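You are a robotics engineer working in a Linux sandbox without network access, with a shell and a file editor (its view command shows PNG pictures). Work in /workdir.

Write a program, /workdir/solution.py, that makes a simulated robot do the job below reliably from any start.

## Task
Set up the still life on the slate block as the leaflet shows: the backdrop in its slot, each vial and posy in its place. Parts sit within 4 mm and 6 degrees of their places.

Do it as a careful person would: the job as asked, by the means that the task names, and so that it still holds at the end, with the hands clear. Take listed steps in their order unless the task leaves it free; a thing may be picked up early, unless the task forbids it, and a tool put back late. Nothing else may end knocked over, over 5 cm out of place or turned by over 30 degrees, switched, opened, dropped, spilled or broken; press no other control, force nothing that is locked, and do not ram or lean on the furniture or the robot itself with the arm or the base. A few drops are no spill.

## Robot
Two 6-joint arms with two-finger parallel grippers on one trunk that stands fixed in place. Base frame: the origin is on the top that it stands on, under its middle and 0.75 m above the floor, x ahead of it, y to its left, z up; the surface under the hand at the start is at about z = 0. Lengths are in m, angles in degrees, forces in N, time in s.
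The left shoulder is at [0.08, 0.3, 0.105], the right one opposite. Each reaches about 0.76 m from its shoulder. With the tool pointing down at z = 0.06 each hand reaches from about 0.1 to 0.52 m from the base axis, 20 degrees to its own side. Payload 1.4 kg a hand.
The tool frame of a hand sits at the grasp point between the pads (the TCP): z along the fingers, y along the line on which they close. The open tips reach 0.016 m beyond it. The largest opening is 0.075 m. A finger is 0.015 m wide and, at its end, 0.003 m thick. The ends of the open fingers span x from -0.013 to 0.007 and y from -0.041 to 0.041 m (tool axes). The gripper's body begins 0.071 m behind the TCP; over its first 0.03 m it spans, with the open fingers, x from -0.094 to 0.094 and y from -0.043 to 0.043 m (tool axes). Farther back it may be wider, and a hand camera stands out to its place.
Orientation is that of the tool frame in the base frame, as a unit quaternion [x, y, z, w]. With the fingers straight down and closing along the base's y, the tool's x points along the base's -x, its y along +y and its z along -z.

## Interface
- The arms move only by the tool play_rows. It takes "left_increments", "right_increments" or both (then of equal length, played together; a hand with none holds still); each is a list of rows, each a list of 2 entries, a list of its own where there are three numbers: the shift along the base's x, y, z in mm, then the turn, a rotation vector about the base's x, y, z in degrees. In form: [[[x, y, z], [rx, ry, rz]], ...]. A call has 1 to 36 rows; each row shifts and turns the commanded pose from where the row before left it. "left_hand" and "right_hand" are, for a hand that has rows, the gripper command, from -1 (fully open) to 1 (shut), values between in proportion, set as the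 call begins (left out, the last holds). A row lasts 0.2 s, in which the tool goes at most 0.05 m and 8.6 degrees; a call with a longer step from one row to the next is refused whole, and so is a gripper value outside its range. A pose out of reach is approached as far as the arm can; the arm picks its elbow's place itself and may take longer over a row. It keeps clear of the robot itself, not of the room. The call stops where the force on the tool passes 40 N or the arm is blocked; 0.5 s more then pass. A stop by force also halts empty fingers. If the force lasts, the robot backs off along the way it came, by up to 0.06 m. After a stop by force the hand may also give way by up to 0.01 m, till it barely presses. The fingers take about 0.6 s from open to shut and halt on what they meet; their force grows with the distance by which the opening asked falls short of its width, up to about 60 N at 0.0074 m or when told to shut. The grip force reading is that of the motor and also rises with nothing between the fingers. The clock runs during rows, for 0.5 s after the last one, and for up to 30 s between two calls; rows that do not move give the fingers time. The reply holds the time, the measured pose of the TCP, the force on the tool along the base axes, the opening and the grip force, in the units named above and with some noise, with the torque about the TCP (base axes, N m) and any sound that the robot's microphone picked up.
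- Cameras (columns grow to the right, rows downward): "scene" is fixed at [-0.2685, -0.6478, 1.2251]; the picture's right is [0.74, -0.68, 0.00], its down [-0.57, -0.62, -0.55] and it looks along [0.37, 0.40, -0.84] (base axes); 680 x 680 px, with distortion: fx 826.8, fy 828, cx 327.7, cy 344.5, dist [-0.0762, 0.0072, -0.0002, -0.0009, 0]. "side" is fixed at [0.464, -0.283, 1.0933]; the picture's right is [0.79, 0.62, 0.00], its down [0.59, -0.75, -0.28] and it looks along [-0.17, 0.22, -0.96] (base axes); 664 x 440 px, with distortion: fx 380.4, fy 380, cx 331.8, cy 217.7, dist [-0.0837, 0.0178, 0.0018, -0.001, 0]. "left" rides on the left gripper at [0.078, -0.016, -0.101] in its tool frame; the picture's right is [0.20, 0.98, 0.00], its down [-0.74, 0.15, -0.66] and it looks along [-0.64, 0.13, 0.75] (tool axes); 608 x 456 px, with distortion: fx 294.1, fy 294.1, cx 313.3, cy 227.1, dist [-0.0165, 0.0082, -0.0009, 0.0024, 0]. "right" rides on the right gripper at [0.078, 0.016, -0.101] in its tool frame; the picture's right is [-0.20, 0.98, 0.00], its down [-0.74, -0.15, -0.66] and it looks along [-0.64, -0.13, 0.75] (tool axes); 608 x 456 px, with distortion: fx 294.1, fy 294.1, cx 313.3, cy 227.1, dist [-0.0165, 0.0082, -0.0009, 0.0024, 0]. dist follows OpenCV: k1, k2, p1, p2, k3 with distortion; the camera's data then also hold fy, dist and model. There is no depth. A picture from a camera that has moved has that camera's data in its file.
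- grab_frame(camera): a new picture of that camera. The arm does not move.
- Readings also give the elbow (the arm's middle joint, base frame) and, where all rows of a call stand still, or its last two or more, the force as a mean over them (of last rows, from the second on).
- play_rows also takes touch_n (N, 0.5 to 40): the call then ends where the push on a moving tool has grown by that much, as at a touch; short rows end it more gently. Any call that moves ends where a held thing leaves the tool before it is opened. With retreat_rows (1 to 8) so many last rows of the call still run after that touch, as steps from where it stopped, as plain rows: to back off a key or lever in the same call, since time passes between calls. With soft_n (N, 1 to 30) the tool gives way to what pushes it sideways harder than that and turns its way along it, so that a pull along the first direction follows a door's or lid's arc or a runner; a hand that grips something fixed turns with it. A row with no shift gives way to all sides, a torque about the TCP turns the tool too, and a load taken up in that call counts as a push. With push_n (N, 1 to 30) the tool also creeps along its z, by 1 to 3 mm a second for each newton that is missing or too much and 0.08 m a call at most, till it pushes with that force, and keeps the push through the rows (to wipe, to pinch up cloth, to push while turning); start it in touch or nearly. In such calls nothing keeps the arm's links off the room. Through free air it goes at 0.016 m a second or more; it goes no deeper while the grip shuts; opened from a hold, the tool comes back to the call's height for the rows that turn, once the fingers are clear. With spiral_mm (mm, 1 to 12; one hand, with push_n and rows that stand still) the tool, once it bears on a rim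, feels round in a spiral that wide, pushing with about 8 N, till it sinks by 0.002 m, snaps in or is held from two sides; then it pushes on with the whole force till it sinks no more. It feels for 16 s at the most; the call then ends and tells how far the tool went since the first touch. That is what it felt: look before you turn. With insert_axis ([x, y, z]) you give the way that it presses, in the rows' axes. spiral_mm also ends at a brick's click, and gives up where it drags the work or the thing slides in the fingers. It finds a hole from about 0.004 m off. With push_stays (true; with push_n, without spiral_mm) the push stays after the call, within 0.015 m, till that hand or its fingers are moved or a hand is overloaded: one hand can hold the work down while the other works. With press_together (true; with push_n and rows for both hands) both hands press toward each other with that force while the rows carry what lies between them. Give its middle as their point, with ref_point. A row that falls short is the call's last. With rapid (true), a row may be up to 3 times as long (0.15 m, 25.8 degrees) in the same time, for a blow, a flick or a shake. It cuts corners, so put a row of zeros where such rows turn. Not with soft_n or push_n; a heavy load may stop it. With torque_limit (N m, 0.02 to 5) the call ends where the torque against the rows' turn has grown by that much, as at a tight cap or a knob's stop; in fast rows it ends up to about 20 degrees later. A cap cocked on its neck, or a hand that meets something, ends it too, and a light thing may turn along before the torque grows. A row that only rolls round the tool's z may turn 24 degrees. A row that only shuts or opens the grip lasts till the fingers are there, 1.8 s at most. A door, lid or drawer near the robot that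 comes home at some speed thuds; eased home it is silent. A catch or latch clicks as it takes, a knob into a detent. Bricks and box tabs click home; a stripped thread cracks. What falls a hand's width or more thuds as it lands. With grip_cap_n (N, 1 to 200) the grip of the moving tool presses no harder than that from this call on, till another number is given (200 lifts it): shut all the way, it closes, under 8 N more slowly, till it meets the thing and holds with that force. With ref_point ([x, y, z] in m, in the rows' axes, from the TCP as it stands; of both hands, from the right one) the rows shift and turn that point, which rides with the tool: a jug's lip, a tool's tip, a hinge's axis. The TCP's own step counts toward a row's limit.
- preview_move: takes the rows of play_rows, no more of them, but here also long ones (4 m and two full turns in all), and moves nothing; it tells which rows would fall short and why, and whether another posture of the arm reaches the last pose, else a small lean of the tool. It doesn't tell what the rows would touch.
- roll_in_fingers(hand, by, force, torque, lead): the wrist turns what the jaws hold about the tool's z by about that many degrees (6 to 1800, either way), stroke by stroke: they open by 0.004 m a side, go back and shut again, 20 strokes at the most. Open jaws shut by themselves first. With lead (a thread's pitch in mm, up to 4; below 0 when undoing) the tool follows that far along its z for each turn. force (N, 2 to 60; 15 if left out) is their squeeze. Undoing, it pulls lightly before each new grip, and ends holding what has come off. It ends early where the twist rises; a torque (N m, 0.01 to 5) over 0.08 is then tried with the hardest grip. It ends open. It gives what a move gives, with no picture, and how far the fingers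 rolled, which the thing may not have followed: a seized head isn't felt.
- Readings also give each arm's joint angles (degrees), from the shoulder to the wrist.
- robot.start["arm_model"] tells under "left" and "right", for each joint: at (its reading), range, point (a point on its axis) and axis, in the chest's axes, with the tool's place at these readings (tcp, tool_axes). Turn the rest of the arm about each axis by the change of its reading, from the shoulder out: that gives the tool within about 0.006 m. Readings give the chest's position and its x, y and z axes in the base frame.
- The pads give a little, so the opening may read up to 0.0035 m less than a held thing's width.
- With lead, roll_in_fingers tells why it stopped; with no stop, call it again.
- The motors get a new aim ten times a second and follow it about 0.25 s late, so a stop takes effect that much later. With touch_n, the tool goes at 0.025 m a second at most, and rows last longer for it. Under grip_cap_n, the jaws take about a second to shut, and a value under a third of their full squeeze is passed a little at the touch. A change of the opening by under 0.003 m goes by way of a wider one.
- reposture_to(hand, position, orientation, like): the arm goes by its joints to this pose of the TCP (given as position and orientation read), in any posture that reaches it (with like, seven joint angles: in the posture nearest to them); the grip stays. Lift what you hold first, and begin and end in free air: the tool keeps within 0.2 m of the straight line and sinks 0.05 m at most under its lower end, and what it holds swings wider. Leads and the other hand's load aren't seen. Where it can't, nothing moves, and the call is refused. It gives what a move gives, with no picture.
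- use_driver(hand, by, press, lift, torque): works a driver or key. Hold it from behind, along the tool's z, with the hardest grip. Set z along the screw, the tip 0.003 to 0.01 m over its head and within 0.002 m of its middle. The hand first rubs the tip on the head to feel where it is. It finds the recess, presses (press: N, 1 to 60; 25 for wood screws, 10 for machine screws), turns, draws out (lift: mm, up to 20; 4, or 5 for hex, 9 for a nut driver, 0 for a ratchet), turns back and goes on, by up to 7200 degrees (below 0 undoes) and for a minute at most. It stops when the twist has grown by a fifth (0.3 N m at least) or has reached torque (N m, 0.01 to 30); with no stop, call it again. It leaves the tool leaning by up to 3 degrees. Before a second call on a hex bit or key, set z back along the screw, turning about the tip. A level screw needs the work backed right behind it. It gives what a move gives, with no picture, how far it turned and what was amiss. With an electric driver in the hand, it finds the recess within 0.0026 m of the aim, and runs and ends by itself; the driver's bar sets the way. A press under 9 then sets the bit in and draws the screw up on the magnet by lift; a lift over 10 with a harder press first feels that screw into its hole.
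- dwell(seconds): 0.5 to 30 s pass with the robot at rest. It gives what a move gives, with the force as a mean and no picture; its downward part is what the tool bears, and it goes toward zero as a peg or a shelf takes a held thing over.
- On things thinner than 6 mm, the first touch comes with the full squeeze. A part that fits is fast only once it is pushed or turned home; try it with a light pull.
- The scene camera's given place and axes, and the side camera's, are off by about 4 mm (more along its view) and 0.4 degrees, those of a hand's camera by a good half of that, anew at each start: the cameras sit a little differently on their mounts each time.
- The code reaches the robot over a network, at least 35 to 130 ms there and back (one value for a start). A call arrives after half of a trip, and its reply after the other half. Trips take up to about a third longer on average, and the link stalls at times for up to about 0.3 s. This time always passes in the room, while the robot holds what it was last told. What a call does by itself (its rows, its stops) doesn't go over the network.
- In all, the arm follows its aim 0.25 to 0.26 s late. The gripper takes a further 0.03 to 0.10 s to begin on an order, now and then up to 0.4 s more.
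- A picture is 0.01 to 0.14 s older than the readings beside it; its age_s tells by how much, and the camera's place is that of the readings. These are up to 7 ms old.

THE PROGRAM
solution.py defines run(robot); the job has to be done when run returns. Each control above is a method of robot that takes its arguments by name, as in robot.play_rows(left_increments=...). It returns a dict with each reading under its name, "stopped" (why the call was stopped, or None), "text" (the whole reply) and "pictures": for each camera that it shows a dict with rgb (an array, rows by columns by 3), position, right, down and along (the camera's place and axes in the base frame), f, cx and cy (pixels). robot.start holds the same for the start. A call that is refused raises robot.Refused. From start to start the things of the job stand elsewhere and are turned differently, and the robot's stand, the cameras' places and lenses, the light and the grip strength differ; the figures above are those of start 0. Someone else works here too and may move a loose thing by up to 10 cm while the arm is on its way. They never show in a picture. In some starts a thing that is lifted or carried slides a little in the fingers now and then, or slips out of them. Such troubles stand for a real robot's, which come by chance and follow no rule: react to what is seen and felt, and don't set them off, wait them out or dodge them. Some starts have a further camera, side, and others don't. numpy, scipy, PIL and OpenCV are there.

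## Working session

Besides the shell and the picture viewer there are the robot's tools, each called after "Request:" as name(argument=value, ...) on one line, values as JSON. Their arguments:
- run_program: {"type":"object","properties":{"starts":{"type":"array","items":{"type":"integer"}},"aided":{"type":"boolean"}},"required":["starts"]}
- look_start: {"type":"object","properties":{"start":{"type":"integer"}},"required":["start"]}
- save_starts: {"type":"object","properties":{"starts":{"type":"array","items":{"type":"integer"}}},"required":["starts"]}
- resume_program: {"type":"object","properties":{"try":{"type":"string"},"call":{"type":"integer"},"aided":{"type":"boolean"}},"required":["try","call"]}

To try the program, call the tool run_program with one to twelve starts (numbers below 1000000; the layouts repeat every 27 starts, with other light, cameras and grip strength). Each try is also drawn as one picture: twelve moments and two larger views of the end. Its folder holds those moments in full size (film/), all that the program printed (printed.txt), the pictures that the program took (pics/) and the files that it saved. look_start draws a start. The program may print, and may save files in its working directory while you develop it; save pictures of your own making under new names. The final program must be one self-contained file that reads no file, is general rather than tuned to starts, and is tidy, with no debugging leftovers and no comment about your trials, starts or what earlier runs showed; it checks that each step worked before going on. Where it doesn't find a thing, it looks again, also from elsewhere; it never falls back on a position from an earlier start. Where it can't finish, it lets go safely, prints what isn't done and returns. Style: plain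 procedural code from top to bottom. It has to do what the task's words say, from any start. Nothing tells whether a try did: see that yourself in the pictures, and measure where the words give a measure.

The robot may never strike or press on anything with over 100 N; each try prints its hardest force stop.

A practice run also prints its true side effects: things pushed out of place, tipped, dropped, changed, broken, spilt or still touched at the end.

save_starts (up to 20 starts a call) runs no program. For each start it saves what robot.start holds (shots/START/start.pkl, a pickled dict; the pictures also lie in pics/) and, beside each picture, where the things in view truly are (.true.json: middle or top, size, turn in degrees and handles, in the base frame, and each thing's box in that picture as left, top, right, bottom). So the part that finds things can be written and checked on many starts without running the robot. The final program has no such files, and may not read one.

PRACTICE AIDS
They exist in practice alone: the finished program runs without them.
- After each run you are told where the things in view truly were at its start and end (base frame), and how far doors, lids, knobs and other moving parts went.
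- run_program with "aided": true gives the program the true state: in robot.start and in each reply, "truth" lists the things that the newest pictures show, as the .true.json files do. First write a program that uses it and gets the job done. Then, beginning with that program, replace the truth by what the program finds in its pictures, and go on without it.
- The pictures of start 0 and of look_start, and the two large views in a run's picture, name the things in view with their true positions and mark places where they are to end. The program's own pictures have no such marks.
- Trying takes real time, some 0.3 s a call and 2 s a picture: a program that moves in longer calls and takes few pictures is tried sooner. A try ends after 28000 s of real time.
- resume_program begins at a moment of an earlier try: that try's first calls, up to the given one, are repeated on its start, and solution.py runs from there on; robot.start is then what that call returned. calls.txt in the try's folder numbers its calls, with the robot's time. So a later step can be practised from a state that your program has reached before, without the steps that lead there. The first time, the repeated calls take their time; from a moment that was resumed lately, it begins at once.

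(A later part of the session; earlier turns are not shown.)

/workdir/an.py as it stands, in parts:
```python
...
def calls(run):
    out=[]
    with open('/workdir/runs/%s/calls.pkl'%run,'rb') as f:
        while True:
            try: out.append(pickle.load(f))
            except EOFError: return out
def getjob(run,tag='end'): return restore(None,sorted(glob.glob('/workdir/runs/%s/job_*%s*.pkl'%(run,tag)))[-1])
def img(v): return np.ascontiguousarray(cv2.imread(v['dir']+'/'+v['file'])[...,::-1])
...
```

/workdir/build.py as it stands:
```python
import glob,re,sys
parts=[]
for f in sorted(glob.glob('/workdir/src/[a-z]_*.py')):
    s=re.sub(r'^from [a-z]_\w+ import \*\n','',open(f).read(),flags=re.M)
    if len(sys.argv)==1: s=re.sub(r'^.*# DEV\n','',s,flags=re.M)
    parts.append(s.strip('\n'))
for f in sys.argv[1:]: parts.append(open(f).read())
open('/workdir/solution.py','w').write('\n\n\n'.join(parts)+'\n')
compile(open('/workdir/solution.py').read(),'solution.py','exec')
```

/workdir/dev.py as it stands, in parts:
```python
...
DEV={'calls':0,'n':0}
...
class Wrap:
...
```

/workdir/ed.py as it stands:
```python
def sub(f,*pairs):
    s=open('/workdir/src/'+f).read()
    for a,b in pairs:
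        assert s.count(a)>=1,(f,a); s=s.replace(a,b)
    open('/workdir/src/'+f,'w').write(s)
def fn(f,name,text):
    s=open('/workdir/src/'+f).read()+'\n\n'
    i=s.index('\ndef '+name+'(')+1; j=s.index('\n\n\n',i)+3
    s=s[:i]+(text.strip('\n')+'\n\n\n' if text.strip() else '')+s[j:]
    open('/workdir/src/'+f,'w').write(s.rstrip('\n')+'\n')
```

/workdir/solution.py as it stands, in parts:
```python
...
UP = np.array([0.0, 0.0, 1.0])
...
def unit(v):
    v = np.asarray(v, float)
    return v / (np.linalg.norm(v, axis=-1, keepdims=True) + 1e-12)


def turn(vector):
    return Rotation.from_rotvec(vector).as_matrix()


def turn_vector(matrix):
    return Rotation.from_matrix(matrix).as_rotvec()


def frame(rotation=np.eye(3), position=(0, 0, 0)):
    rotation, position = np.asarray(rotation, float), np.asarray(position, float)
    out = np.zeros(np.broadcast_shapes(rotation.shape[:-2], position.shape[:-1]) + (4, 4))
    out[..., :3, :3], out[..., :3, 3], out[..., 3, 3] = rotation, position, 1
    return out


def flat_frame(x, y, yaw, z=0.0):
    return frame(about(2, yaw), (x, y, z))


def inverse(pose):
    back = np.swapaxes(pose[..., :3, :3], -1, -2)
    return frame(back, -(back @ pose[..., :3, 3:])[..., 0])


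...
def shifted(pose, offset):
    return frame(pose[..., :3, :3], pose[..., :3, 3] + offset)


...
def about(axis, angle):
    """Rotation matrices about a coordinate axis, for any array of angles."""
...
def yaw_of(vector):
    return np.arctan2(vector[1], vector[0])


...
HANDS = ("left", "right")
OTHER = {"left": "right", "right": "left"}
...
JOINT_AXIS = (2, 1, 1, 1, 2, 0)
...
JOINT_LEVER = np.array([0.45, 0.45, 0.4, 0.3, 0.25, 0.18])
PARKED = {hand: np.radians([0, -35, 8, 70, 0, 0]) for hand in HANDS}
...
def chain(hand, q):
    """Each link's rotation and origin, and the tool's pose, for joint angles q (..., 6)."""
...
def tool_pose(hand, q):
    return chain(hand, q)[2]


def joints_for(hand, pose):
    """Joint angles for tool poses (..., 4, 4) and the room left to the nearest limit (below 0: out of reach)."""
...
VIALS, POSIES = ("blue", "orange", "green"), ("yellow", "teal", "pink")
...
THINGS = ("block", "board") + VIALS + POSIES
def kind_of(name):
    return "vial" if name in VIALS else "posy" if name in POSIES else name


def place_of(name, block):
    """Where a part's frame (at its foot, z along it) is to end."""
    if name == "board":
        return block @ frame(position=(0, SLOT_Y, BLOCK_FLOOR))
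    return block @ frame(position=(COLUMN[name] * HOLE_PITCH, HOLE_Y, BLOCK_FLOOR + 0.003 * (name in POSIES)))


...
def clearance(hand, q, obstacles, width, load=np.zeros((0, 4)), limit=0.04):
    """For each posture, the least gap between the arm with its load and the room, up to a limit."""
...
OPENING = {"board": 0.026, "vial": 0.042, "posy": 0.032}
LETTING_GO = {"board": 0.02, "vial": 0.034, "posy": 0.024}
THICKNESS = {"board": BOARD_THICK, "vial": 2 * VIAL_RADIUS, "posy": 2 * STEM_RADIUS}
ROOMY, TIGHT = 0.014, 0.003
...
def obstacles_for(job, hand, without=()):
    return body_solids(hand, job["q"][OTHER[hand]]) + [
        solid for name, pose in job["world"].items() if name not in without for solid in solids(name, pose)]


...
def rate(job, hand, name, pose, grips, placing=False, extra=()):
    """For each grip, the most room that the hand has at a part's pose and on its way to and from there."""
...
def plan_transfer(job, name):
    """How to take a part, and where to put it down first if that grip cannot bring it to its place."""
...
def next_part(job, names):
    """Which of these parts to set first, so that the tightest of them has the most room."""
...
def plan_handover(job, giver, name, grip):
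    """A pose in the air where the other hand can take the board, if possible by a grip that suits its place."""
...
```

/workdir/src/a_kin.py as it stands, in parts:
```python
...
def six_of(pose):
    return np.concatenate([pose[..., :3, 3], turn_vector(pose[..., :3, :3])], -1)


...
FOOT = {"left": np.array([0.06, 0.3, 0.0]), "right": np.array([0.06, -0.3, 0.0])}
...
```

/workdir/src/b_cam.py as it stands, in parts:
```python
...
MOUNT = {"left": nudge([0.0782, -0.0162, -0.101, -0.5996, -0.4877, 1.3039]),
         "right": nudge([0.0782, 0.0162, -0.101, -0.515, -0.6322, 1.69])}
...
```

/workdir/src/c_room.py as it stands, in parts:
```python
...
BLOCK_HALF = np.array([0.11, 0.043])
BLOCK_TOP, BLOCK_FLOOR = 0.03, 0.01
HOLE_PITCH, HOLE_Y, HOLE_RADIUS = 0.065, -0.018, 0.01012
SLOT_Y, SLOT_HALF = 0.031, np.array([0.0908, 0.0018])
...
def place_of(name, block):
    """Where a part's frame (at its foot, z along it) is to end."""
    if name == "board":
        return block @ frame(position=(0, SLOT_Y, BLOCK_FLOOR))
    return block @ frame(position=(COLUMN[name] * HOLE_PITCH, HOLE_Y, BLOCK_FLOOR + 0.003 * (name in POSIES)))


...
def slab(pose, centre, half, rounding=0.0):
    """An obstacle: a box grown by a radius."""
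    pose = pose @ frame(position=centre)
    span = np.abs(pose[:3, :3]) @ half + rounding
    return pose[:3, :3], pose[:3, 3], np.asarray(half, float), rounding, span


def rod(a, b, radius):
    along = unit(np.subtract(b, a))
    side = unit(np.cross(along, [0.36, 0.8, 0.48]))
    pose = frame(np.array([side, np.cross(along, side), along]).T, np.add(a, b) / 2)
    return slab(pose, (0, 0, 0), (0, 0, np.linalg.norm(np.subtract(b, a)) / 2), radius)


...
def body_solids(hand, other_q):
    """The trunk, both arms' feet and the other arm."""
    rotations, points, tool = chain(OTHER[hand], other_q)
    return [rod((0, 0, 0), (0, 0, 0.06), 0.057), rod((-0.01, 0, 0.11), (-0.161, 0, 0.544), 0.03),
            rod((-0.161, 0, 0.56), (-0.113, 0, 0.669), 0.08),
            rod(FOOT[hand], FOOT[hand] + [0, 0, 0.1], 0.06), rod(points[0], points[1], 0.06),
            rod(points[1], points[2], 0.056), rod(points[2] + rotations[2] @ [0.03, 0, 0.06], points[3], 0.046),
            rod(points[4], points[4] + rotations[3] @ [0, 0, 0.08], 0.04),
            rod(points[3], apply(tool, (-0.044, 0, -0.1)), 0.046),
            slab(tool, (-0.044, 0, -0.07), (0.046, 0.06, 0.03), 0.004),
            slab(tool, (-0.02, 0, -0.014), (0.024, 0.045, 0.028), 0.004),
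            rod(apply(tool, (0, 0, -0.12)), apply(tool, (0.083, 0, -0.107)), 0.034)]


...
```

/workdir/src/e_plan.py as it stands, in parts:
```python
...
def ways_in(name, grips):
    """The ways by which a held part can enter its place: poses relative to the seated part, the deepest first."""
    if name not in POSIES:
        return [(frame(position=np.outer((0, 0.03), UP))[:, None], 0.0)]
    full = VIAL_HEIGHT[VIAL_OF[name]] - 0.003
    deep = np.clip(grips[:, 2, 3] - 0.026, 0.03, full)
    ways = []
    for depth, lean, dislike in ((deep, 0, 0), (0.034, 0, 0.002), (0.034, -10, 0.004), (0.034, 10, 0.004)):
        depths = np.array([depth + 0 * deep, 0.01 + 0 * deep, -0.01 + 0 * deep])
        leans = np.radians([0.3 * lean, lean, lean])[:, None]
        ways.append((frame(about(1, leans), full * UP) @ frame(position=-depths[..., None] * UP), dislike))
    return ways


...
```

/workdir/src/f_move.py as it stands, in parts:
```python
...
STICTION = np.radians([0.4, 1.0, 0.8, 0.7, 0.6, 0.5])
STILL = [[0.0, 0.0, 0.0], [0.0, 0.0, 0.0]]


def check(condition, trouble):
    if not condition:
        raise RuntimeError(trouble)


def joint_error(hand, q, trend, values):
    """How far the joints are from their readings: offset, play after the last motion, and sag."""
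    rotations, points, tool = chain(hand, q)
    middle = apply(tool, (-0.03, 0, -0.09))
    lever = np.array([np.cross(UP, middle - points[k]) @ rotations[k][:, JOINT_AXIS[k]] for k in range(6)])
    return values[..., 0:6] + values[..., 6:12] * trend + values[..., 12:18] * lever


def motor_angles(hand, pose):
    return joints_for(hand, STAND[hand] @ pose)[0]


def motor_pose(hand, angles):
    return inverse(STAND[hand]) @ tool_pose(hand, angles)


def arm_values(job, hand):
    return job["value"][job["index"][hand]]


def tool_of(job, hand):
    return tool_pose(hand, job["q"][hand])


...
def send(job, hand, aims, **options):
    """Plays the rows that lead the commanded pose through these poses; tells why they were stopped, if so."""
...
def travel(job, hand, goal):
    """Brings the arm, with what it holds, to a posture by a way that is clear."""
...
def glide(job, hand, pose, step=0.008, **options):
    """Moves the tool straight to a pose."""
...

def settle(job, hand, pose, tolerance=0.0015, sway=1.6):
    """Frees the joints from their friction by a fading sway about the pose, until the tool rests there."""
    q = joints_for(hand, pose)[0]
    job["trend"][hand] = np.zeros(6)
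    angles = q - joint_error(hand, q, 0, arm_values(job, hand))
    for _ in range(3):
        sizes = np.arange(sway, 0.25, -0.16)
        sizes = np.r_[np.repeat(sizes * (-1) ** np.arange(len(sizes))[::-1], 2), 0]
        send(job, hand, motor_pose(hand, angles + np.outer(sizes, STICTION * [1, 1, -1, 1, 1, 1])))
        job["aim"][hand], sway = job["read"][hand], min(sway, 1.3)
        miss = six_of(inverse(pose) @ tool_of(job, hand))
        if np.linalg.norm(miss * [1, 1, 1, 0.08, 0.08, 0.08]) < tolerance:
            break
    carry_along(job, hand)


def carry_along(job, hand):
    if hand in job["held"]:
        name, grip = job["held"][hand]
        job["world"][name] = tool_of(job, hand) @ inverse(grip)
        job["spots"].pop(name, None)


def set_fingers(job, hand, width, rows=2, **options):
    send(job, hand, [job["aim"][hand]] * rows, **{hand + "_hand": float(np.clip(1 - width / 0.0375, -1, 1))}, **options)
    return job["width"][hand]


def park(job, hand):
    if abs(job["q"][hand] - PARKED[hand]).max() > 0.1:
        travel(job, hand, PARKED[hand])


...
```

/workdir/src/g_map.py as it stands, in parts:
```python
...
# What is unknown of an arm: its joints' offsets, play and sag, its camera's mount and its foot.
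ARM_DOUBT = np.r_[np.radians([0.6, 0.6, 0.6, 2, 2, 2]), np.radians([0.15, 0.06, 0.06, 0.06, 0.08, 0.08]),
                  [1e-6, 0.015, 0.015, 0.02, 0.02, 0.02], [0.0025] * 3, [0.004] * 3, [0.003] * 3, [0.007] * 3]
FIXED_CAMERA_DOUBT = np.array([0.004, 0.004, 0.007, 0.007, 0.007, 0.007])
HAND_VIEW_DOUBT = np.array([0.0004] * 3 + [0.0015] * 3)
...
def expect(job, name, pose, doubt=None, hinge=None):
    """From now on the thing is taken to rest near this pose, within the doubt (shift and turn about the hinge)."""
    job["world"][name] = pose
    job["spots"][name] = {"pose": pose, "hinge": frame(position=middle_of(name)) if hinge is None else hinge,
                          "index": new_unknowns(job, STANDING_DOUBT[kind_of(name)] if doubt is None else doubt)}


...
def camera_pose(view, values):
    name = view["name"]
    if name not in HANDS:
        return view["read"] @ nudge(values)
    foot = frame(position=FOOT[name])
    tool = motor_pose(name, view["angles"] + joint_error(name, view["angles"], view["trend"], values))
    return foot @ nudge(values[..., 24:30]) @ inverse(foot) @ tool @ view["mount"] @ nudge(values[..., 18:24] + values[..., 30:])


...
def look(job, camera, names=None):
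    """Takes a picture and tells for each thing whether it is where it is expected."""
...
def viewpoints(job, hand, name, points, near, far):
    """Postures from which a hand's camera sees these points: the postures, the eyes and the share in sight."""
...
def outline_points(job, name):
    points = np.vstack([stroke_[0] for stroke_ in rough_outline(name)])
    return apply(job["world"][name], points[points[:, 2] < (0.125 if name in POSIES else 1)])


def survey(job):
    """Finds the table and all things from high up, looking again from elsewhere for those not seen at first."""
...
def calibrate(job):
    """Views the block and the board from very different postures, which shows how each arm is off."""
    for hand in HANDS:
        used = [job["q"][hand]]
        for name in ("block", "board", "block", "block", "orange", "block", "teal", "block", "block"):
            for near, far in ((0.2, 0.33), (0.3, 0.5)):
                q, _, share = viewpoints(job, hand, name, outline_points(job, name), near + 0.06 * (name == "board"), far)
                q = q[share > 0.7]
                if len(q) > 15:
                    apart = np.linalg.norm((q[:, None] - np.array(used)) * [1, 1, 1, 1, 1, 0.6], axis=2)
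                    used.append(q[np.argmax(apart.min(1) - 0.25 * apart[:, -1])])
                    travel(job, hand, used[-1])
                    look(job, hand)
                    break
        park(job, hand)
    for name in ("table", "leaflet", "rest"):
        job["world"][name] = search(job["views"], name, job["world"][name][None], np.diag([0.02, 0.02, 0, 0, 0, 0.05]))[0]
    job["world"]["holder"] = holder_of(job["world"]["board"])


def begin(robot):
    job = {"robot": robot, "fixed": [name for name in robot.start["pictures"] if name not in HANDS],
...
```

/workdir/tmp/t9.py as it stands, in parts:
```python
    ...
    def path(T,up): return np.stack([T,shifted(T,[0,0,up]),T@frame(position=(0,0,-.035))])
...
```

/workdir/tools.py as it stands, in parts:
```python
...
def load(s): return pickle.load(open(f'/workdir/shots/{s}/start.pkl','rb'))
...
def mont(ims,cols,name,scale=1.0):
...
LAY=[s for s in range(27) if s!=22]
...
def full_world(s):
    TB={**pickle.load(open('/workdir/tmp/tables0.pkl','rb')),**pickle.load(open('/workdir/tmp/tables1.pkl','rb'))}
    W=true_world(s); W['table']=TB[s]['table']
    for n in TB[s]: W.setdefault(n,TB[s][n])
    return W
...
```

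```bash
cd /workdir && python - <<'E'
from ed import *
fn('f_move.py','joint_error','''def joint_error(hand, q, trend, values):
    """How far the joints are from their readings: offset, play after the last motion, sag, and play under the weight."""
    rotations, points, _ = chain(hand, q)
    weights = [(mass, points[k] + rotations[k] @ centre) for k, (mass, *centre) in enumerate(LINK_MASS)]
    torque = np.array([9.81 * np.cross(UP, sum(mass * (centre - points[k]) for mass, centre in weights[k:]))
                       @ rotations[k][:, JOINT_AXIS[k]] for k in range(6)])
    return values[..., 0:6] + values[..., 6:12] * trend + values[..., 12:18] * torque + values[..., 18:24] * np.tanh(torque / 0.06)''')
sub('f_move.py',('STILL = [[0.0, 0.0, 0.0], [0.0, 0.0, 0.0]]\n','LINK_MASS = ((0, 0, 0, 0), (1.47, 0, 0, 0.13), (0.98, 0.12, 0, 0.054), (0.47, 0.06, 0, 0.054), (0.4, 0, 0, 0), (0.7, 0.075, 0, -0.005))\n'))
sub('g_map.py',("24:30","STAND_PART"),("18:24","MOUNT_PART"),("30:]","len(ARM_DOUBT):]"),
('''ARM_DOUBT = np.r_[np.radians([0.6, 0.6, 0.6, 2, 2, 2]), np.radians([0.15, 0.06, 0.06, 0.06, 0.08, 0.08]),
                  [1e-6, 0.015, 0.015, 0.02, 0.02, 0.02], [0.0025] * 3, [0.004] * 3, [0.003] * 3, [0.007] * 3]
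''','''ARM_DOUBT = 0.001 * np.array([9, 9, 9, 35, 35, 35, 2, 1, 1, 1, 1, 1.3, 0.01, 1.3, 1, 12, 10, 4, 0.01, 3, 1, 2, 2, 2,
                              2.2, 2.2, 2.2, 3.5, 3.5, 3.5, 6, 4, 4, 8, 12, 7])
MOUNT_PART, STAND_PART = slice(24, 30), slice(30, 36)
'''),
('''        park(job, hand)
    for name in ("table"''','''        park(job, hand)
    job["sightings"] = []
    for view in job["views"]:
        for name in THINGS:
            sight(job, view, name)
    adjust(job)
    for name in ("table"'''))
E
cat > src/h_hand.py <<'E'
from g_map import *
# ---------------------------------------------------------------- taking, passing and setting down

HELD_DOUBT = (0.003, 0.001, 0.003, 0.012, 0.05, 0.012)


def squared(grip):
    """The grip as the shut fingers make it: the part midway between them and square to them."""
    grip = flat_frame(0, 0, np.pi / 2 - yaw_of(grip[:3, 1])) @ grip
    return frame(about(1, -np.arctan2(grip[0, 2], -grip[2, 2])) @ np.diag([-1.0, 1, -1]), grip[:3, 3] * [1, 0, 1])


def holding(job, hand, name):
    return abs(job["width"][hand] + 0.0015 - THICKNESS[kind_of(name)]) < 0.0035


def reach_and_grip(job, name, choice):
    hand, planned = choice["hand"], job["world"][name]
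    set_fingers(job, hand, OPENING[kind_of(name)], 1)
    travel(job, hand, joints_for(hand, choice["away"])[0])
    verdict = look(job, hand)[name]
    for camera in job["fixed"]:
        verdict = verdict or look(job, camera)[name]
    check(verdict >= 0, f"{name} is no longer where it was")
    change = job["world"][name] @ inverse(planned)
    target = change @ choice["parts"][0] @ choice["grip"]
    log(name, "verdict", verdict, "change", mm(target, choice["parts"][0] @ choice["grip"]), "away miss", mm(tool_of(job, hand), change @ choice["away"]))  # DEV
    if np.linalg.norm((tool_of(job, hand) - change @ choice["away"])[:3, 3]) > 0.004:
        settle(job, hand, change @ choice["away"], 0.003)
    check(not glide(job, hand, target), f"the {hand} hand met something on its way to {name}")
    log("  glide miss", mm(tool_of(job, hand), target))  # DEV
    settle(job, hand, target, 0.002, 1.3)
    log("  settle miss", mm(tool_of(job, hand), target))  # DEV
    set_fingers(job, hand, THICKNESS[kind_of(name)] + 0.005, 1)
    set_fingers(job, hand, 0.0, 3)
    log("  width", job["width"][hand], job["reply"][hand + "_grasp_force"], "miss", mm(tool_of(job, hand), target))  # DEV
    job["held"][hand] = name, squared(inverse(job["world"][name]) @ tool_of(job, hand))
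    check(holding(job, hand, name), f"the {hand} hand didn't get hold of {name}")


def let_go(job, hand, away):
    name, grip = job["held"].pop(hand)
    set_fingers(job, hand, THICKNESS[kind_of(name)] + 0.003, 2)
    set_fingers(job, hand, LETTING_GO[kind_of(name)], 2)
    check(not glide(job, hand, away), f"the {hand} hand met something on leaving {name}")


def watch(job, hand, name, pose, posture):
    """Brings the other hand to where it sees a part that this hand is going to hold at a pose, best from the side."""
    watcher = OTHER[hand]
    then = dict(job, q={**job["q"], hand: posture}, world={**job["world"], name: pose})
    points = outline_points(then, name)
    q, eyes, share = viewpoints(then, watcher, name, points, 0.28 if name == "board" else 0.15, 0.45)
    if len(q):
        offsets = eyes - points.mean(0)
        merit = (2 * share + abs(unit(offsets) @ tool_pose(hand, posture)[:3, 1]) - 3 * np.linalg.norm(offsets, axis=1)
                 - 0.3 * np.linalg.norm((q - job["q"][watcher]) * JOINT_LEVER, axis=1)
                 - 9 * (clearance(watcher, q, obstacles_for(job, watcher), job["width"][watcher]) < 0.03))
        travel(job, watcher, q[merit.argmax()])


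def measure_grip(job, hand, cameras):
    name, grip = job["held"][hand]
    expect(job, name, tool_of(job, hand) @ inverse(grip), HELD_DOUBT, grip)
    verdicts = [look(job, camera, (name, "block")) for camera in cameras]
    job["held"][hand] = name, inverse(job["world"][name]) @ tool_of(job, hand)
    log("  measured", verdicts, "in tool", job["value"][job["spots"][name]["index"]] * MM, "sd", np.sqrt(np.diag(job["spread"]))[job["spots"][name]["index"]] * MM)  # DEV


def hand_over(job, giver):
    name, grip = job["held"][giver]
    plan = plan_handover(job, giver, name, squared(grip))
    check(plan["score"] > TIGHT, f"{name} can't be passed to the other hand")
    travel(job, giver, joints_for(giver, plan["parts"][0] @ grip)[0])
    planned = job["world"][name] @ inverse(plan["parts"][0])
    expect(job, name, job["world"][name], HELD_DOUBT, grip)
    reach_and_grip(job, name, dict(plan, parts=planned @ plan["parts"], away=planned @ plan["away"]))
    let_go(job, giver, job["world"][name] @ shifted(grip, plan["leave"]))
    travel(job, giver, PARKED[giver])


def set_in(job, hand, choice):
    name, grip = job["held"][hand]
    block = job["world"]["block"]
    above = choice["parts"][-1]
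    posture = joints_for(hand, above @ grip)[0]
    watch(job, hand, name, above, posture)
    travel(job, hand, posture)
    settle(job, hand, above @ grip, 0.004)
    expect(job, "block", block, (0.002, 0.002, 1e-5, 1e-5, 1e-5, 0.01))
    measure_grip(job, hand, [OTHER[hand], hand] + job["fixed"][:1])
    change = job["world"]["block"] @ inverse(block)
    job["todo"] = hand, name, change @ choice["parts"], inverse(choice["parts"][0] @ choice["grip"]) @ choice["away"]  # DEV
    save(job, name)  # DEV
    insert(job, *job["todo"])


def insert(job, hand, name, parts, leave):
    grip = job["held"][hand][1]
    mouth = parts[-1] @ frame(position=-0.01 * UP)
    settle(job, hand, shifted(mouth, 0.005 * UP) @ grip, 0.001, 1.3)
    log("  hover", mm(job["world"][name], mouth))
    glide(job, hand, shifted(mouth, -0.001 * UP) @ grip, 0.002)
    log("  touch", mm(job["world"][name], mouth))
    send(job, hand, [job["aim"][hand]] * 5, push_n=8, spiral_mm=4, insert_axis=[0, 0, -1])
    carry_along(job, hand)
    log("  spiral", mm(job["world"][name], mouth), job["reply"]["text"][:400])
    look(job, OTHER[hand])
    let_go(job, hand, tool_of(job, hand) @ leave)
    job["world"][name] = place_of(name, job["world"]["block"])
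    look(job, OTHER[hand])
    job["done"].add(name)


def put_down(job, hand, pose):
    name, grip = job["held"][hand]
    choice = rate(job, hand, name, pose, grip[None])[0]
    check(choice["score"] > 0, f"{name} can't be put down there")
    travel(job, hand, joints_for(hand, choice["parts"][1] @ grip)[0])
    settle(job, hand, shifted(choice["parts"][0], 0.012 * UP) @ grip, 0.003)
    glide(job, hand, shifted(choice["parts"][0], -0.001 * UP) @ grip, 0.003)
    log("  down", mm(job["world"][name], choice["parts"][0]))
    let_go(job, hand, choice["away"])
    expect(job, name, pose)
    log("  seen", look(job, hand)[name], job["value"][job["spots"][name]["index"]] * MM)


def bring(job, name):
    score, choice, spot = plan_transfer(dict(job, q=PARKED), name)
    check(score > 0, f"no grip brings {name} to its place")
    hand = choice["hand"]
    log("PLAN", name, round(score, 3), hand, gs(choice["grip"]), None if spot is None else spot[:3, 3])  # DEV
    park(job, OTHER[hand])
    reach_and_grip(job, name, choice)
    check(not glide(job, hand, shifted(tool_of(job, hand), 0.03 * UP), 0.005), f"{name} didn't come free")
    if spot is not None:
        return put_down(job, hand, spot)
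    for _ in range(3):
        choice = rate(dict(job, q=PARKED), hand, name, place_of(name, job["world"]["block"]), job["held"][hand][1][None], True)[0]
        if choice["score"] > 0.4 * score or name != "board":
            break
        hand_over(job, hand)
        hand = OTHER[hand]
    check(choice["score"] > 0, f"{name} can't be set in with this grip")
    set_in(job, hand, choice)
E
cat >> dev.py <<'E'
MM=np.array([1e3]*3+[57.3]*3)
def mm(a,b): return np.r_[(a-b)[:3,3]*1e3,np.degrees(turn_vector(a[:3,:3]@b[:3,:3].T))].round(1)
def gs(g): return '(%d,%d,%d)'%(g[0,3]*1000,g[2,3]*1000,round(np.degrees(np.arctan2(g[0,2],-g[2,2]))))
E
cat > tmp/x2.py <<'E'
def run(robot):
    job=begin(Wrap(robot))
    try:
        survey(job); calibrate(job); save(job,'cal')
        for names in (('board',),VIALS,POSIES):
            while set(names)-job['done']:
                name=next_part(dict(job,q=PARKED),[n for n in names if n not in job['done']])
                for k in range(3):
                    if name not in job['done']: bring(job,name)
                job['done'].add(name)
        for h in HANDS: park(job,h)
    except Exception: print(traceback.format_exc()[-600:])
    save(job,'end')
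E
cat > fake.py <<'E'
# kinematic stand-in with oracle sight: catches crashes and planning failures
import sys,os; sys.path[:0]=['/workdir']
from tools import load,full_world,LAY
exec(compile(open('/workdir/solution.py').read(),'/workdir/solution.py','exec'))
os.makedirs('/workdir/tmp/dry',exist_ok=True); os.chdir('/workdir/tmp/dry')
class Fake:
    Refused=KeyError
    def __init__(s,n):
        s.start=load(n); s.r={k:v for k,v in s.start.items() if k!='pictures'}; s.W=full_world(n); s.r['stopped']=None; s.r['text']=''; s.pics=0; s.worst=1
        s.T={h:frame(Rotation.from_quat(s.r[h+'_orientation']).as_matrix(),s.r[h+'_position']) for h in HANDS}; s.q={h:motor_angles(h,s.T[h]) for h in HANDS}
    def play_rows(s,**kw):
        for h in HANDS:
            rows=kw.get(h+'_increments',[]); assert len(rows)<=36
            for d,r in rows:
                assert np.linalg.norm(d)<50 and np.linalg.norm(r)<8.6
                s.T[h]=frame(turn(np.radians(r))@s.T[h][:3,:3],s.T[h][:3,3]+np.array(d)/1000); s.r['clock']+=.2
                q=motor_angles(h,s.T[h]); s.q[h]=np.clip(s.q[h],q-.85*STICTION,q+.85*STICTION)
            if h+'_hand' in kw: s.r[h+'_width']=(1-kw[h+'_hand'])*.0375 or THICKNESS[kind_of(CUR[0])]-.001
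            if rows and 'push_n' in kw: s.T[h]=shifted(motor_pose(h,s.q[h]),-.018*UP); s.q[h]=motor_angles(h,s.T[h])
            T=motor_pose(h,s.q[h]); s.r[h+'_position']=T[:3,3]; s.r[h+'_orientation']=Rotation.from_matrix(T[:3,:3]).as_quat()
        s.r['clock']+=.6; return dict(s.r)
CUR=[None]; Wrap=lambda r:r
def save(*a): pass
LOGS=[]
def log(*a): LOGS.append(a)
def take_view(job,*a): job['robot'].pics+=1
def find_all(job):
    for n,P in job['robot'].W.items():
        if n in THINGS: expect(job,n,P)
        else: job['world'][n]=P
    return True
def sight(job,v,n): return 1
def adjust(job): pass
def search(v,n,p,*a,**k): return p[0],1
_rg=reach_and_grip
def reach_and_grip(job,name,*a): CUR[0]=name; return _rg(job,name,*a)
_fw=find_way
def find_way(*a):
    t=time.time(); w=_fw(*a)
    if time.time()-t>2 or w is None: print('   slow way %.1fs'%(time.time()-t),CUR,w is not None,sys._getframe(2).f_code.co_name,clearance(a[0],np.array(a[1:3]),*a[3:])*1000)
    return w
for s in (LAY[int(sys.argv[1])::2] if len(sys.argv)==2 else map(int,sys.argv[2:])):
    f=Fake(s); t=time.time(); LOGS.clear(); run(f); print(s,'clock %d pics %d cpu %d plans %d'%(f.r['clock'],f.pics,time.time()-t,sum(a[0]=='PLAN' for a in LOGS)),[a[1:] for a in LOGS if a[0]=='TROUBLE'],flush=True)
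    if sys.argv[1]=='v': [print(*a) for a in LOGS]
E
python build.py dev.py tmp/x2.py && export OMP_NUM_THREADS=1 OPENBLAS_NUM_THREADS=1 && (python fake.py x 10 4 & python fake.py x 17 0; wait)
```

```text
   slow way 3.2s ['orange'] True watch [40.   30.72]
10 clock 513 pics 72 cpu 14 plans 7 []
17 clock 633 pics 77 cpu 19 plans 9 []
0 clock 521 pics 72 cpu 10 plans 7 []
4 clock 546 pics 75 cpu 15 plans 8 []
```

Request:
run_program(starts=[10,4], aided=true)

```text
start 10: the program ran to its end; ended at 247 s after 89 calls; force stops 0; side effects: sl vial medium is still touched; picture: runs/009_start10/film.png
truly, at the start (base frame, m): slate block middle [0.392, -0.129, 0.015], turned -101.0 degrees; backdrop board middle [0.443, 0.134, 0.116], turned -101.0 degrees; short glass vial middle [0.209, -0.085, 0.028], turned -104.0 degrees; pink dried posy middle [0.379, -0.373, 0.02], turned -91.0 degrees; medium glass vial middle [0.265, -0.217, 0.036], turned 162.0 degrees; yellow dried posy middle [0.309, -0.372, 0.02], turned -91.0 degrees; tall glass vial middle [0.306, 0.199, 0.044], turned -119.0 degrees; teal dried posy middle [0.449, -0.374, 0.02], turned -91.0 degrees; stem rest middle [0.381, -0.298, 0.007], turned -91.0 degrees; slotted block middle [0.445, 0.134, 0.013], turned -101.0 degrees; still life leaflet middle [0.617, -0.163, 0.133], turned -93.0 degrees; clear pane middle [0.276, 0.663, 0.095], turned -90.0 degrees; slotted block middle [0.277, 0.663, 0.013], turned -90.0 degrees
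truly, at the end (base frame, m): slate block middle [0.392, -0.129, 0.015], turned -101.0 degrees; backdrop board middle [0.422, -0.135, 0.118], turned -101.0 degrees; short glass vial middle [0.209, -0.085, 0.028], turned -104.0 degrees; pink dried posy middle [0.379, -0.373, 0.02], turned -91.0 degrees; medium glass vial middle [0.256, -0.233, 0.035], turned 163.0 degrees; yellow dried posy middle [0.309, -0.372, 0.02], turned -91.0 degrees; tall glass vial middle [0.306, 0.199, 0.044], turned -119.0 degrees; teal dried posy middle [0.449, -0.374, 0.02], turned -91.0 degrees; stem rest middle [0.381, -0.298, 0.007], turned -91.0 degrees; still life leaflet middle [0.617, -0.163, 0.133], turned -93.0 degrees; slotted block middle [0.445, 0.134, 0.013], turned -101.0 degrees; clear pane middle [0.276, 0.663, 0.095], turned -90.0 degrees
Traceback (most recent call last):
  File "solution.py", line 1575, in run
    if name not in job['done']: bring(job,name)
                                ~~~~~^^^^^^^^^^
  File "solution.py", line 1504, in bring
    reach_and_grip(job, name, choice)
    ~~~~~~~~~~~~~~^^^^^^^^^^^^^^^^^^^
  File "solution.py", line 1394, in reach_and_grip
    check(verdict >= 0, f"{name} is no longer where it was")
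    ~~~~~^^^^^^^^^^^^^^^^^^^^^^^^^^^^^^^^^^^^^^^^^^^^^^^^^^^
  File "solution.py", line 959, in check
    raise RuntimeError(trouble)
RuntimeError: blue is no longer where it was

start 4: the program ran to its end; ended at 279 s after 108 calls; force stops 1, the hardest at 49 N; side effects: none; picture: runs/009_start4/film.png
truly, at the start (base frame, m): slate block middle [0.32, -0.086, 0.015], turned 56.0 degrees; backdrop board middle [0.284, 0.138, 0.116], turned -26.0 degrees; short glass vial middle [0.229, 0.071, 0.028], turned 25.0 degrees; pink dried posy middle [0.472, -0.301, 0.02], turned -32.0 degrees; medium glass vial middle [0.151, -0.059, 0.036], turned -121.0 degrees; yellow dried posy middle [0.435, -0.361, 0.02], turned -32.0 degrees; tall glass vial middle [0.178, 0.06, 0.044], turned -7.0 degrees; teal dried posy middle [0.509, -0.241, 0.02], turned -32.0 degrees; stem rest middle [0.408, -0.262, 0.007], turned -32.0 degrees; slotted block middle [0.285, 0.14, 0.013], turned -26.0 degrees; still life leaflet middle [0.638, -0.068, 0.133], turned -44.0 degrees
truly, at the end (base frame, m): slate block middle [0.32, -0.086, 0.015], turned 56.0 degrees; backdrop board middle [0.302, -0.058, 0.13], turned -124.0 degrees; short glass vial middle [0.229, 0.071, 0.028], turned 25.0 degrees; pink dried posy middle [0.472, -0.301, 0.02], turned -32.0 degrees; medium glass vial middle [0.151, -0.059, 0.036], turned -121.0 degrees; yellow dried posy middle [0.435, -0.361, 0.02], turned -32.0 degrees; tall glass vial middle [0.178, 0.06, 0.044], turned -7.0 degrees; teal dried posy middle [0.509, -0.241, 0.02], turned -32.0 degrees; slotted block middle [0.285, 0.14, 0.013], turned -26.0 degrees; stem rest middle [0.408, -0.262, 0.007],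 turned -32.0 degrees
5, in run
    if name not in job['done']: bring(job,name)
                                ~~~~~^^^^^^^^^^
  File "solution.py", line 1504, in bring
    reach_and_grip(job, name, choice)
    ~~~~~~~~~~~~~~^^^^^^^^^^^^^^^^^^^
  File "solution.py", line 1400, in reach_and_grip
    check(not glide(job, hand, target), f"the {hand} hand met something on its way to {name}")
    ~~~~~^^^^^^^^^^^^^^^^^^^^^^^^^^^^^^^^^^^^^^^^^^^^^^^^^^^^^^^^^^^^^^^^^^^^^^^^^^^^^^^^^^^^^
  File "solution.py", line 959, in check
    raise RuntimeError(trouble)
RuntimeError: the right hand met something on its way to blue
```

```bash
cd /workdir; cut -c1-520 runs/009_start10/dev.txt
```

```text
[62 169s cpu26] saved cal
[62 169s cpu27] PLAN board 0.02 right (0,210,60) None
[65 177s cpu27] board verdict 1 change [ 0.  -0.3  0.1 -0.  -0.1 -0.1] away miss [-0.4 -3.9 -2.1 -0.6  0.9 -0.4]
[67 185s cpu27]   glide miss [-1.3 -1.9 -0.7 -0.2  0.1  0.4]
[68 188s cpu27]   settle miss [-0.6  0.2 -1.3 -0.  -0.   0.5]
[70 191s cpu27]   width 0.0019 54.3 miss [-0.2  0.1 -1.   0.1 -0.1  0.4]
[77 205s cpu28]   measured [{'board': 1, 'block': 1}, {'board': 0, 'block': 0}, {'board': 1, 'block': 1}] in tool [ 2.44 -0.01  0.28  0.31 -0.1   0.03] sd [0.78 0.85 1.19 0.21 0.11 0.17]
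[77 205s cpu28] saved board
[78 209s cpu28]   hover [-1.1 -1.1  4.9 -0.1  0.2 -0.2]
[79 211s cpu28]   touch [-0.2 -0.   0.1  0.  -0.  -0. ]
[80 230s cpu28]   spiral [  9.6  20.6 -25.2   6.2  -2.4   0.7] clock: 229.7
left_position: [0.264, -0.0649, 0.1511]
left_orientation: [-0.259, 0.818, -0.337, 0.387]
left_contact_force: [0.2, 0.3, 0.6]
left_mean force: [0.22, -0.4, 0.31]
left_ft_torque: [0.06, 0.02, -0.06]
left_width: 0.0301
left_grasp_force: 0.0
left_joint angles: [71.2, -6.0, 0.0, 126.3, 8.2, 130.7, 86.1]
left_elbow: [0.058, 0.3071, 0.368]
right_position: [0.4204, -0.1375, 0.2243]
right_orie
[85 234s cpu29] PLAN blue 0.019 right (-2,62,-45) None
[89 247s cpu30] saved end
```

```bash
cd /workdir; grep '^\[' runs/009_start4/dev.txt | cut -c1-260; cat > tmp/c.py <<'E'
exec(open('/workdir/an.py').read())
C=calls(sys.argv[1])
for n,k,kw,o in C:
    if int(sys.argv[2])<=n<=int(sys.argv[3]) and k=='play_rows':
        h='left' if 'left_increments' in kw else 'right'
        print(n,h[0],len(kw[h+'_increments']),{a:b for a,b in kw.items() if 'incr' not in a},o['clock'],np.array(o[h+'_position'])*1000,'F',np.array(o[h+'_contact_force']),'T',np.array(o[h+'_ft_torque']),o[h+'_width'],o[h+'_grasp_force'],[l for l in o['text'].split('\n') if l[:4] not in('left','righ','ches','cloc','trut')])
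E
python tmp/c.py 009_start10 79 88; python tmp/c.py 009_start4 92 108
```

```text
[62 165s cpu28] saved cal
[62 165s cpu29] PLAN board 0.014 left (0,190,30) None
[65 173s cpu29] board verdict 1 change [ 0.3 -0.1  0.  -0.   0.  -0. ] away miss [-0.3 -0.5 -2.8 -0.   0.5  0.1]
[66 176s cpu29]   glide miss [-1.9 -0.1 -1.   0.4  0.8 -0.2]
[67 179s cpu29]   settle miss [-0.6  1.5  0.3  0.   0.2  0.2]
[69 181s cpu29]   width 0.0021 58.5 miss [-0.8  1.2  0.3  0.1  0.2  0.1]
[76 195s cpu31] board verdict 1 change [ 0.3  0.2  0.6 -0.2  0.2  0.3] away miss [-0.7 -1.8 -5.5  0.   0.8 -1. ]
[78 203s cpu31]   glide miss [-0.1 -0.6 -0.5 -0.5  0.2  0.2]
[80 210s cpu31]   settle miss [-0.1 -1.   0.5 -0.  -0.2 -0.3]
[82 212s cpu31]   width 0.0021 58.5 miss [-0.2 -1.2  0.2 -0.  -0.1 -0.2]
[92 237s cpu33]   measured [{'board': 1, 'block': 0}, {'board': 0, 'block': 0}, {'board': 1, 'block': 0}] in tool [-1.33  0.28 -1.25  0.59  1.81 -0.22] sd [0.94 0.86 1.4  0.29 0.12 0.2 ]
[92 237s cpu33] saved board
[93 241s cpu33]   hover [-0.1 -0.9  4.2 -0.2  0.  -0.1]
[94 243s cpu33]   touch [ 0.8  0.9 -0.2  0.  -0.2  0.1]
[95 249s cpu33] STOPPED stopped in row 5 (right hand): it sank and bears again, or is held from two sides; the commanded pose is now the measured one
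[95 249s cpu33]   spiral [18.8 24.  -7.2  7.4 -5.8 -0.7] clock: 249.1
[100 256s cpu35] PLAN blue 0.018 right (-1,57,60) None
[104 266s cpu35] blue verdict 1 change [-0.   0.1 -0.  -0.  -0.   0. ] away miss [-3.2 -2.   5.4 -0.5 -0.2  2.2]
[108 279s cpu35] STOPPED stopped in row 3 (right hand): the force on the tool passed its limit at 49 N (the readings are from after the stop) (hand on the robot's body); the commanded pose is now the measured one
[108 279s cpu35] saved end
79 r 5 {} 210.7 [ 419.8 -134.7  250.5] F [-0.4  0.1 -1.1] T [ 0.01  0.01 -0.04] 0.0019 54.0 []
80 r 5 {'push_n': 8, 'spiral_mm': 4, 'insert_axis': [0, 0, -1]} 229.7 [ 420.4 -137.5  224.3] F [-3.6  2.9  6.6] T [ 0.    0.32 -0.51] 0.0022 54.8 ['the right tool went since the first touch: [0.0006, 0.0011, -0.0011]']
82 r 2 {'right_hand': 0.84} 230.9 [ 425.1 -141.4  213.7] F [-1.5  1.9  4.1] T [-0.21  0.13  0.05] 0.0067 2.2 []
83 r 2 {'right_hand': 0.4666666666666667} 232.1 [ 426.9 -142.5  212.4] F [-2.5  1.3  3.1] T [-0.29  0.06  0.03] 0.0198 0.2 []
84 r 9 {} 234.4 [ 423.5 -154.3  232.3] F [-2.1 -0.2 -0.3] T [-0.01 -0.02  0.03] 0.0198 0.1 []
86 l 15 {} 238.9 [267.6 297.4 294.7] F [-0.1 -0.7 -2.4] T [ 0.   -0.05  0.01] 0.0301 0.1 []
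87 r 1 {'right_hand': -0.1200000000000001} 239.9 [ 423.6 -154.5  232.2] F [-2.1  0.  -0.4] T [-0.03 -0.04  0.01] 0.0416 0.0 []
88 r 30 {} 246.7 [ 237.1 -219.    74.6] F [-0.9 -0.7  4. ] T [-0.11  0.    0.03] 0.0419 1.7 []
93 r 15 {} 241.2 [ 251.9 -134.8  176.3] F [-0.3  1.2  0. ] T [-0.11  0.06 -0.05] 0.0021 57.7 []
94 r 5 {} 242.8 [ 252.6 -133.6  171.9] F [-1.9 -0.3 -0.3] T [-0.07  0.07 -0.03] 0.0021 58.4 []
95 r 5 {'push_n': 8, 'spiral_mm': 4, 'insert_axis': [0, 0, -1]} 249.1 [ 256.1 -126.7  151. ] F [0.5 1.  0.3] T [ 0.12 -0.01 -0.03] 0.0021 58.1 ['the right tool went since the first touch: [0.0007, 0.002, -0.0116]', 'stopped in row 5 (right hand): it sank and bears again, or is held from two sides; the commanded pose is now the measured one']
97 r 2 {'right_hand': 0.84} 251.0 [ 255.7 -126.6  151.9] F [ 0.   0.4 -0.3] T [-0.01 -0.05  0.01] 0.006 0.1 []
98 r 2 {'right_hand': 0.4666666666666667} 252.1 [ 256.1 -126.9  151. ] F [-0.8  1.4  1.1] T [0.04 0.   0.  ] 0.0201 0.1 []
99 r 16 {} 255.9 [ 247.  -144.9  252.8] F [0.2 1.5 0.1] T [ 0.01 -0.03 -0.02] 0.0201 0.1 []
101 l 15 {} 261.5 [261.3 300.3 288. ] F [-0.2 -0.2  1.1] T [ 0.03 -0.05  0.06] 0.0201 0.1 []
102 r 1 {'right_hand': -0.1200000000000001} 262.5 [ 245.6 -144.8  254.3] F [ 1.1  1.1 -0.3] T [ 0.02 -0.03 -0.04] 0.042 0.0 []
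103 r 15 {} 266.2 [121.  -92.2  93.5] F [ 1.1 -4.1  8.2] T [-1.06  0.75  0.43] 0.042 0.0 []
105 r 19 {} 271.1 [121.1 -91.6  91.7] F [ 0.5 -2.1  7.1] T [-0.95  0.61  0.35] 0.042 0.1 []
106 r 15 {} 274.7 [122.  -92.2  91.9] F [ 1.7 -5.7 16.9] T [-2.1   1.45  0.76] 0.042 0.1 []
107 r 15 {} 278.2 [122.1 -92.   91.2] F [ 2.3 -9.1 22.9] T [-3.    2.11  1.11] 0.042 0.0 []
108 r 9 {} 279.4 [120.  -87.5  87.6] F [1.3 0.8 1.5] T [ 0.03 -0.06  0.03] 0.042 0.0 ['stops so far: 1, the hardest at 49 N', "stopped in row 3 (right hand): the force on the tool passed its limit at 49 N (the readings are from after the stop) (hand on the robot's body); the commanded pose is now the measured one"]
```

View /workdir/runs/009_start4/film.png

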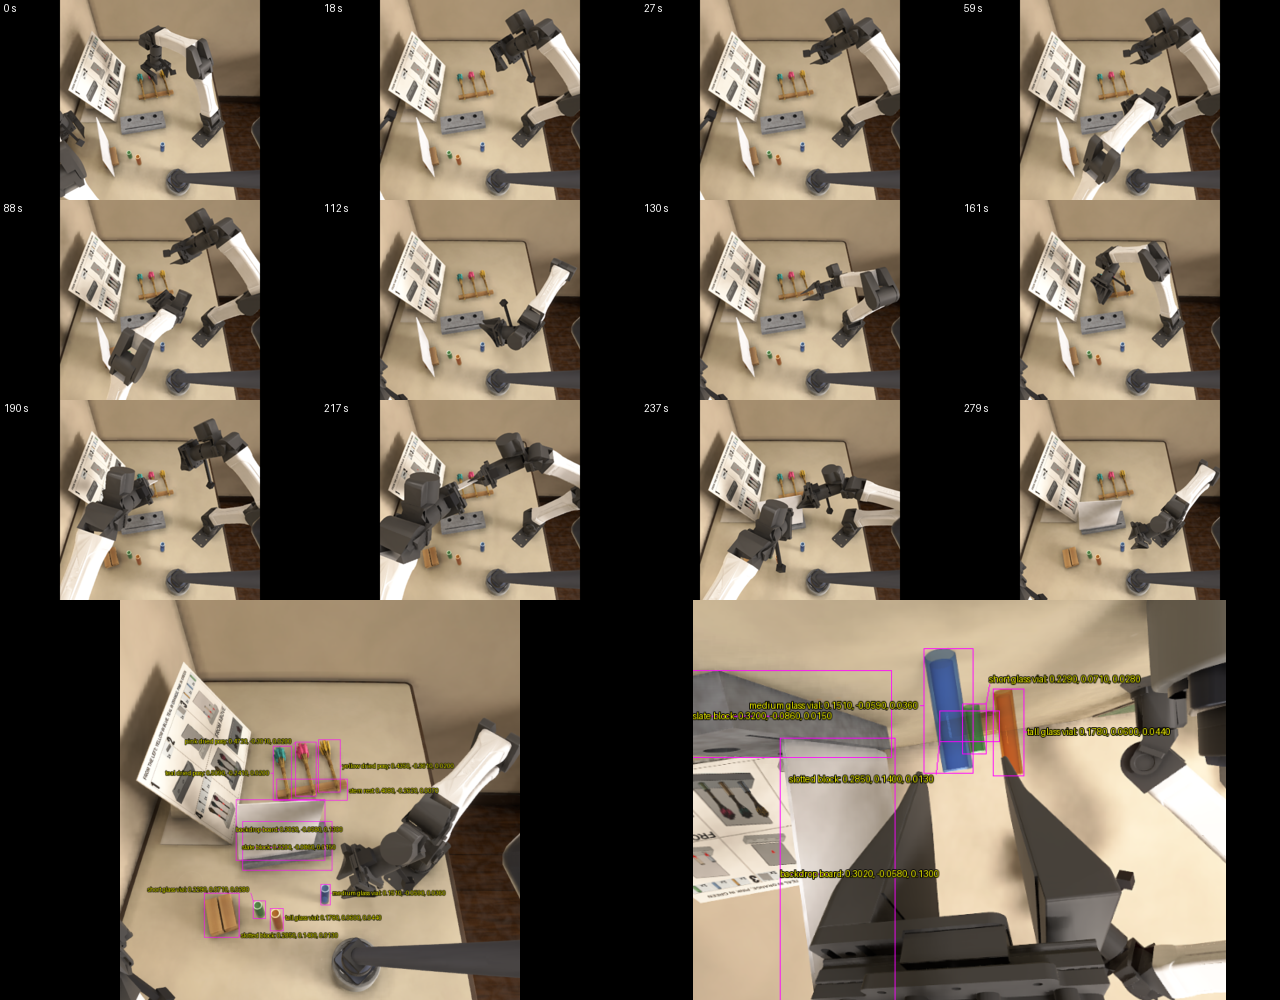

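```bash
cd /workdir
python - <<'E'
from ed import *
sub('c_room.py',("BLOCK_TOP, BLOCK_FLOOR = 0.03, 0.01","BLOCK_TOP, BLOCK_FLOOR, SLOT_FLOOR = 0.03, 0.01, 0.008"),("(0, SLOT_Y, BLOCK_FLOOR)","(0, SLOT_Y, SLOT_FLOOR)"),
("            rod(FOOT[hand], FOOT[hand] + [0, 0, 0.1], 0.06),","            *[slab(np.eye(4), foot, half, 0.004) for foot in FOOT.values() for half in ((0.037, 0.1, 0.025), (0.037, 0.08, 0.05))],\n            rod(FOOT[hand], FOOT[hand] + [0, 0, 0.1], 0.06),"))
sub('e_plan.py',("np.outer((0, 0.03), UP))[:, None], 0.0)]","np.outer((0, 0.032 if name == \"board\" else 0.03), UP))[:, None], 0.0)]"))
fn('f_move.py','settle','''def settle(job, hand, pose, tolerance=0.0015, sway=1.6):
    """Frees the joints from their friction by a fading sway about the pose, until the tool rests there."""
    q = joints_for(hand, pose)[0]
    job["trend"][hand] = np.zeros(6)
    angles = q - joint_error(hand, q, 0, arm_values(job, hand))
    for _ in range(3):
        sizes = np.arange(sway, 0.25, -0.16)
        sizes = np.r_[np.repeat(sizes * (-1) ** np.arange(len(sizes))[::-1], 2), 0]
        send(job, hand, motor_pose(hand, angles + np.outer(sizes, STICTION * [1, 1, -1, 1, 1, 1])))
        miss = np.linalg.norm(six_of(inverse(pose) @ tool_of(job, hand)) * [1, 1, 1, 0.08, 0.08, 0.08])
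        if miss < tolerance or force_on(job, hand) > 7:
            break
        angles, sway = angles + np.clip(0.6 * (q - job["q"][hand]), -STICTION / 2, STICTION / 2), min(sway, 1.3)
    carry_along(job, hand)
    return miss


def force_on(job, hand):
    return np.linalg.norm(job["reply"][hand + "_contact_force"])''')
E
cat > tmp/t20.py <<'E'
exec(open('/workdir/an.py').read())
job=getjob('009_start4'); h='right'; T=tool_of(job,h); print(np.degrees(job['q'][h]),(T@MOUNT[h])[:3,3]*1000)
print([round(clearance(h,job['q'][h],[s],.042)[0]*1000) for s in body_solids(h,job['q']['left'])])
ims=[cv2.imread(f)[...,::-1] for f in sorted(glob.glob('/workdir/runs/009_start4/film/*'))[-1:]]; print(ims[0].shape,sorted(glob.glob('/workdir/runs/009_start4/film/*'))[-3:])
for run in('009_start4','009_start10'):
    job=getjob(run,'board'); ims+=[img(v) for v in job['views'][-3:-1]]
    for n,v,f in job['log'][-5:]: print(n,v['file'],f['hits'],f['visible'])
ims.append(img(getjob('009_start4','board')['views'][-1]))
mont(ims,3,'a.png',.8)
E
python tmp/t20.py
```

```text
[ 92.36 -55.09  68.48  25.61 -28.44  21.21] [  36.61 -190.95   71.62]
[21, 21, 21, 21, 21, 21, 10, 21, 21, 21, 21, 21, 21, 21, 21, 21]
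(400, 640, 3) ['/workdir/runs/009_start4/film/09_217s.png', '/workdir/runs/009_start4/film/10_237s.png', '/workdir/runs/009_start4/film/11_279s.png']
board v/035_left.png 75 80
block v/035_left.png 5 11
board v/036_right.png 43 43
board v/037_scene.png 45 53
block v/037_scene.png 13 14
board v/032_left.png 77 89
block v/032_left.png 109 109
board v/033_right.png 29 29
board v/034_scene.png 125 128
block v/034_scene.png 65 80
```

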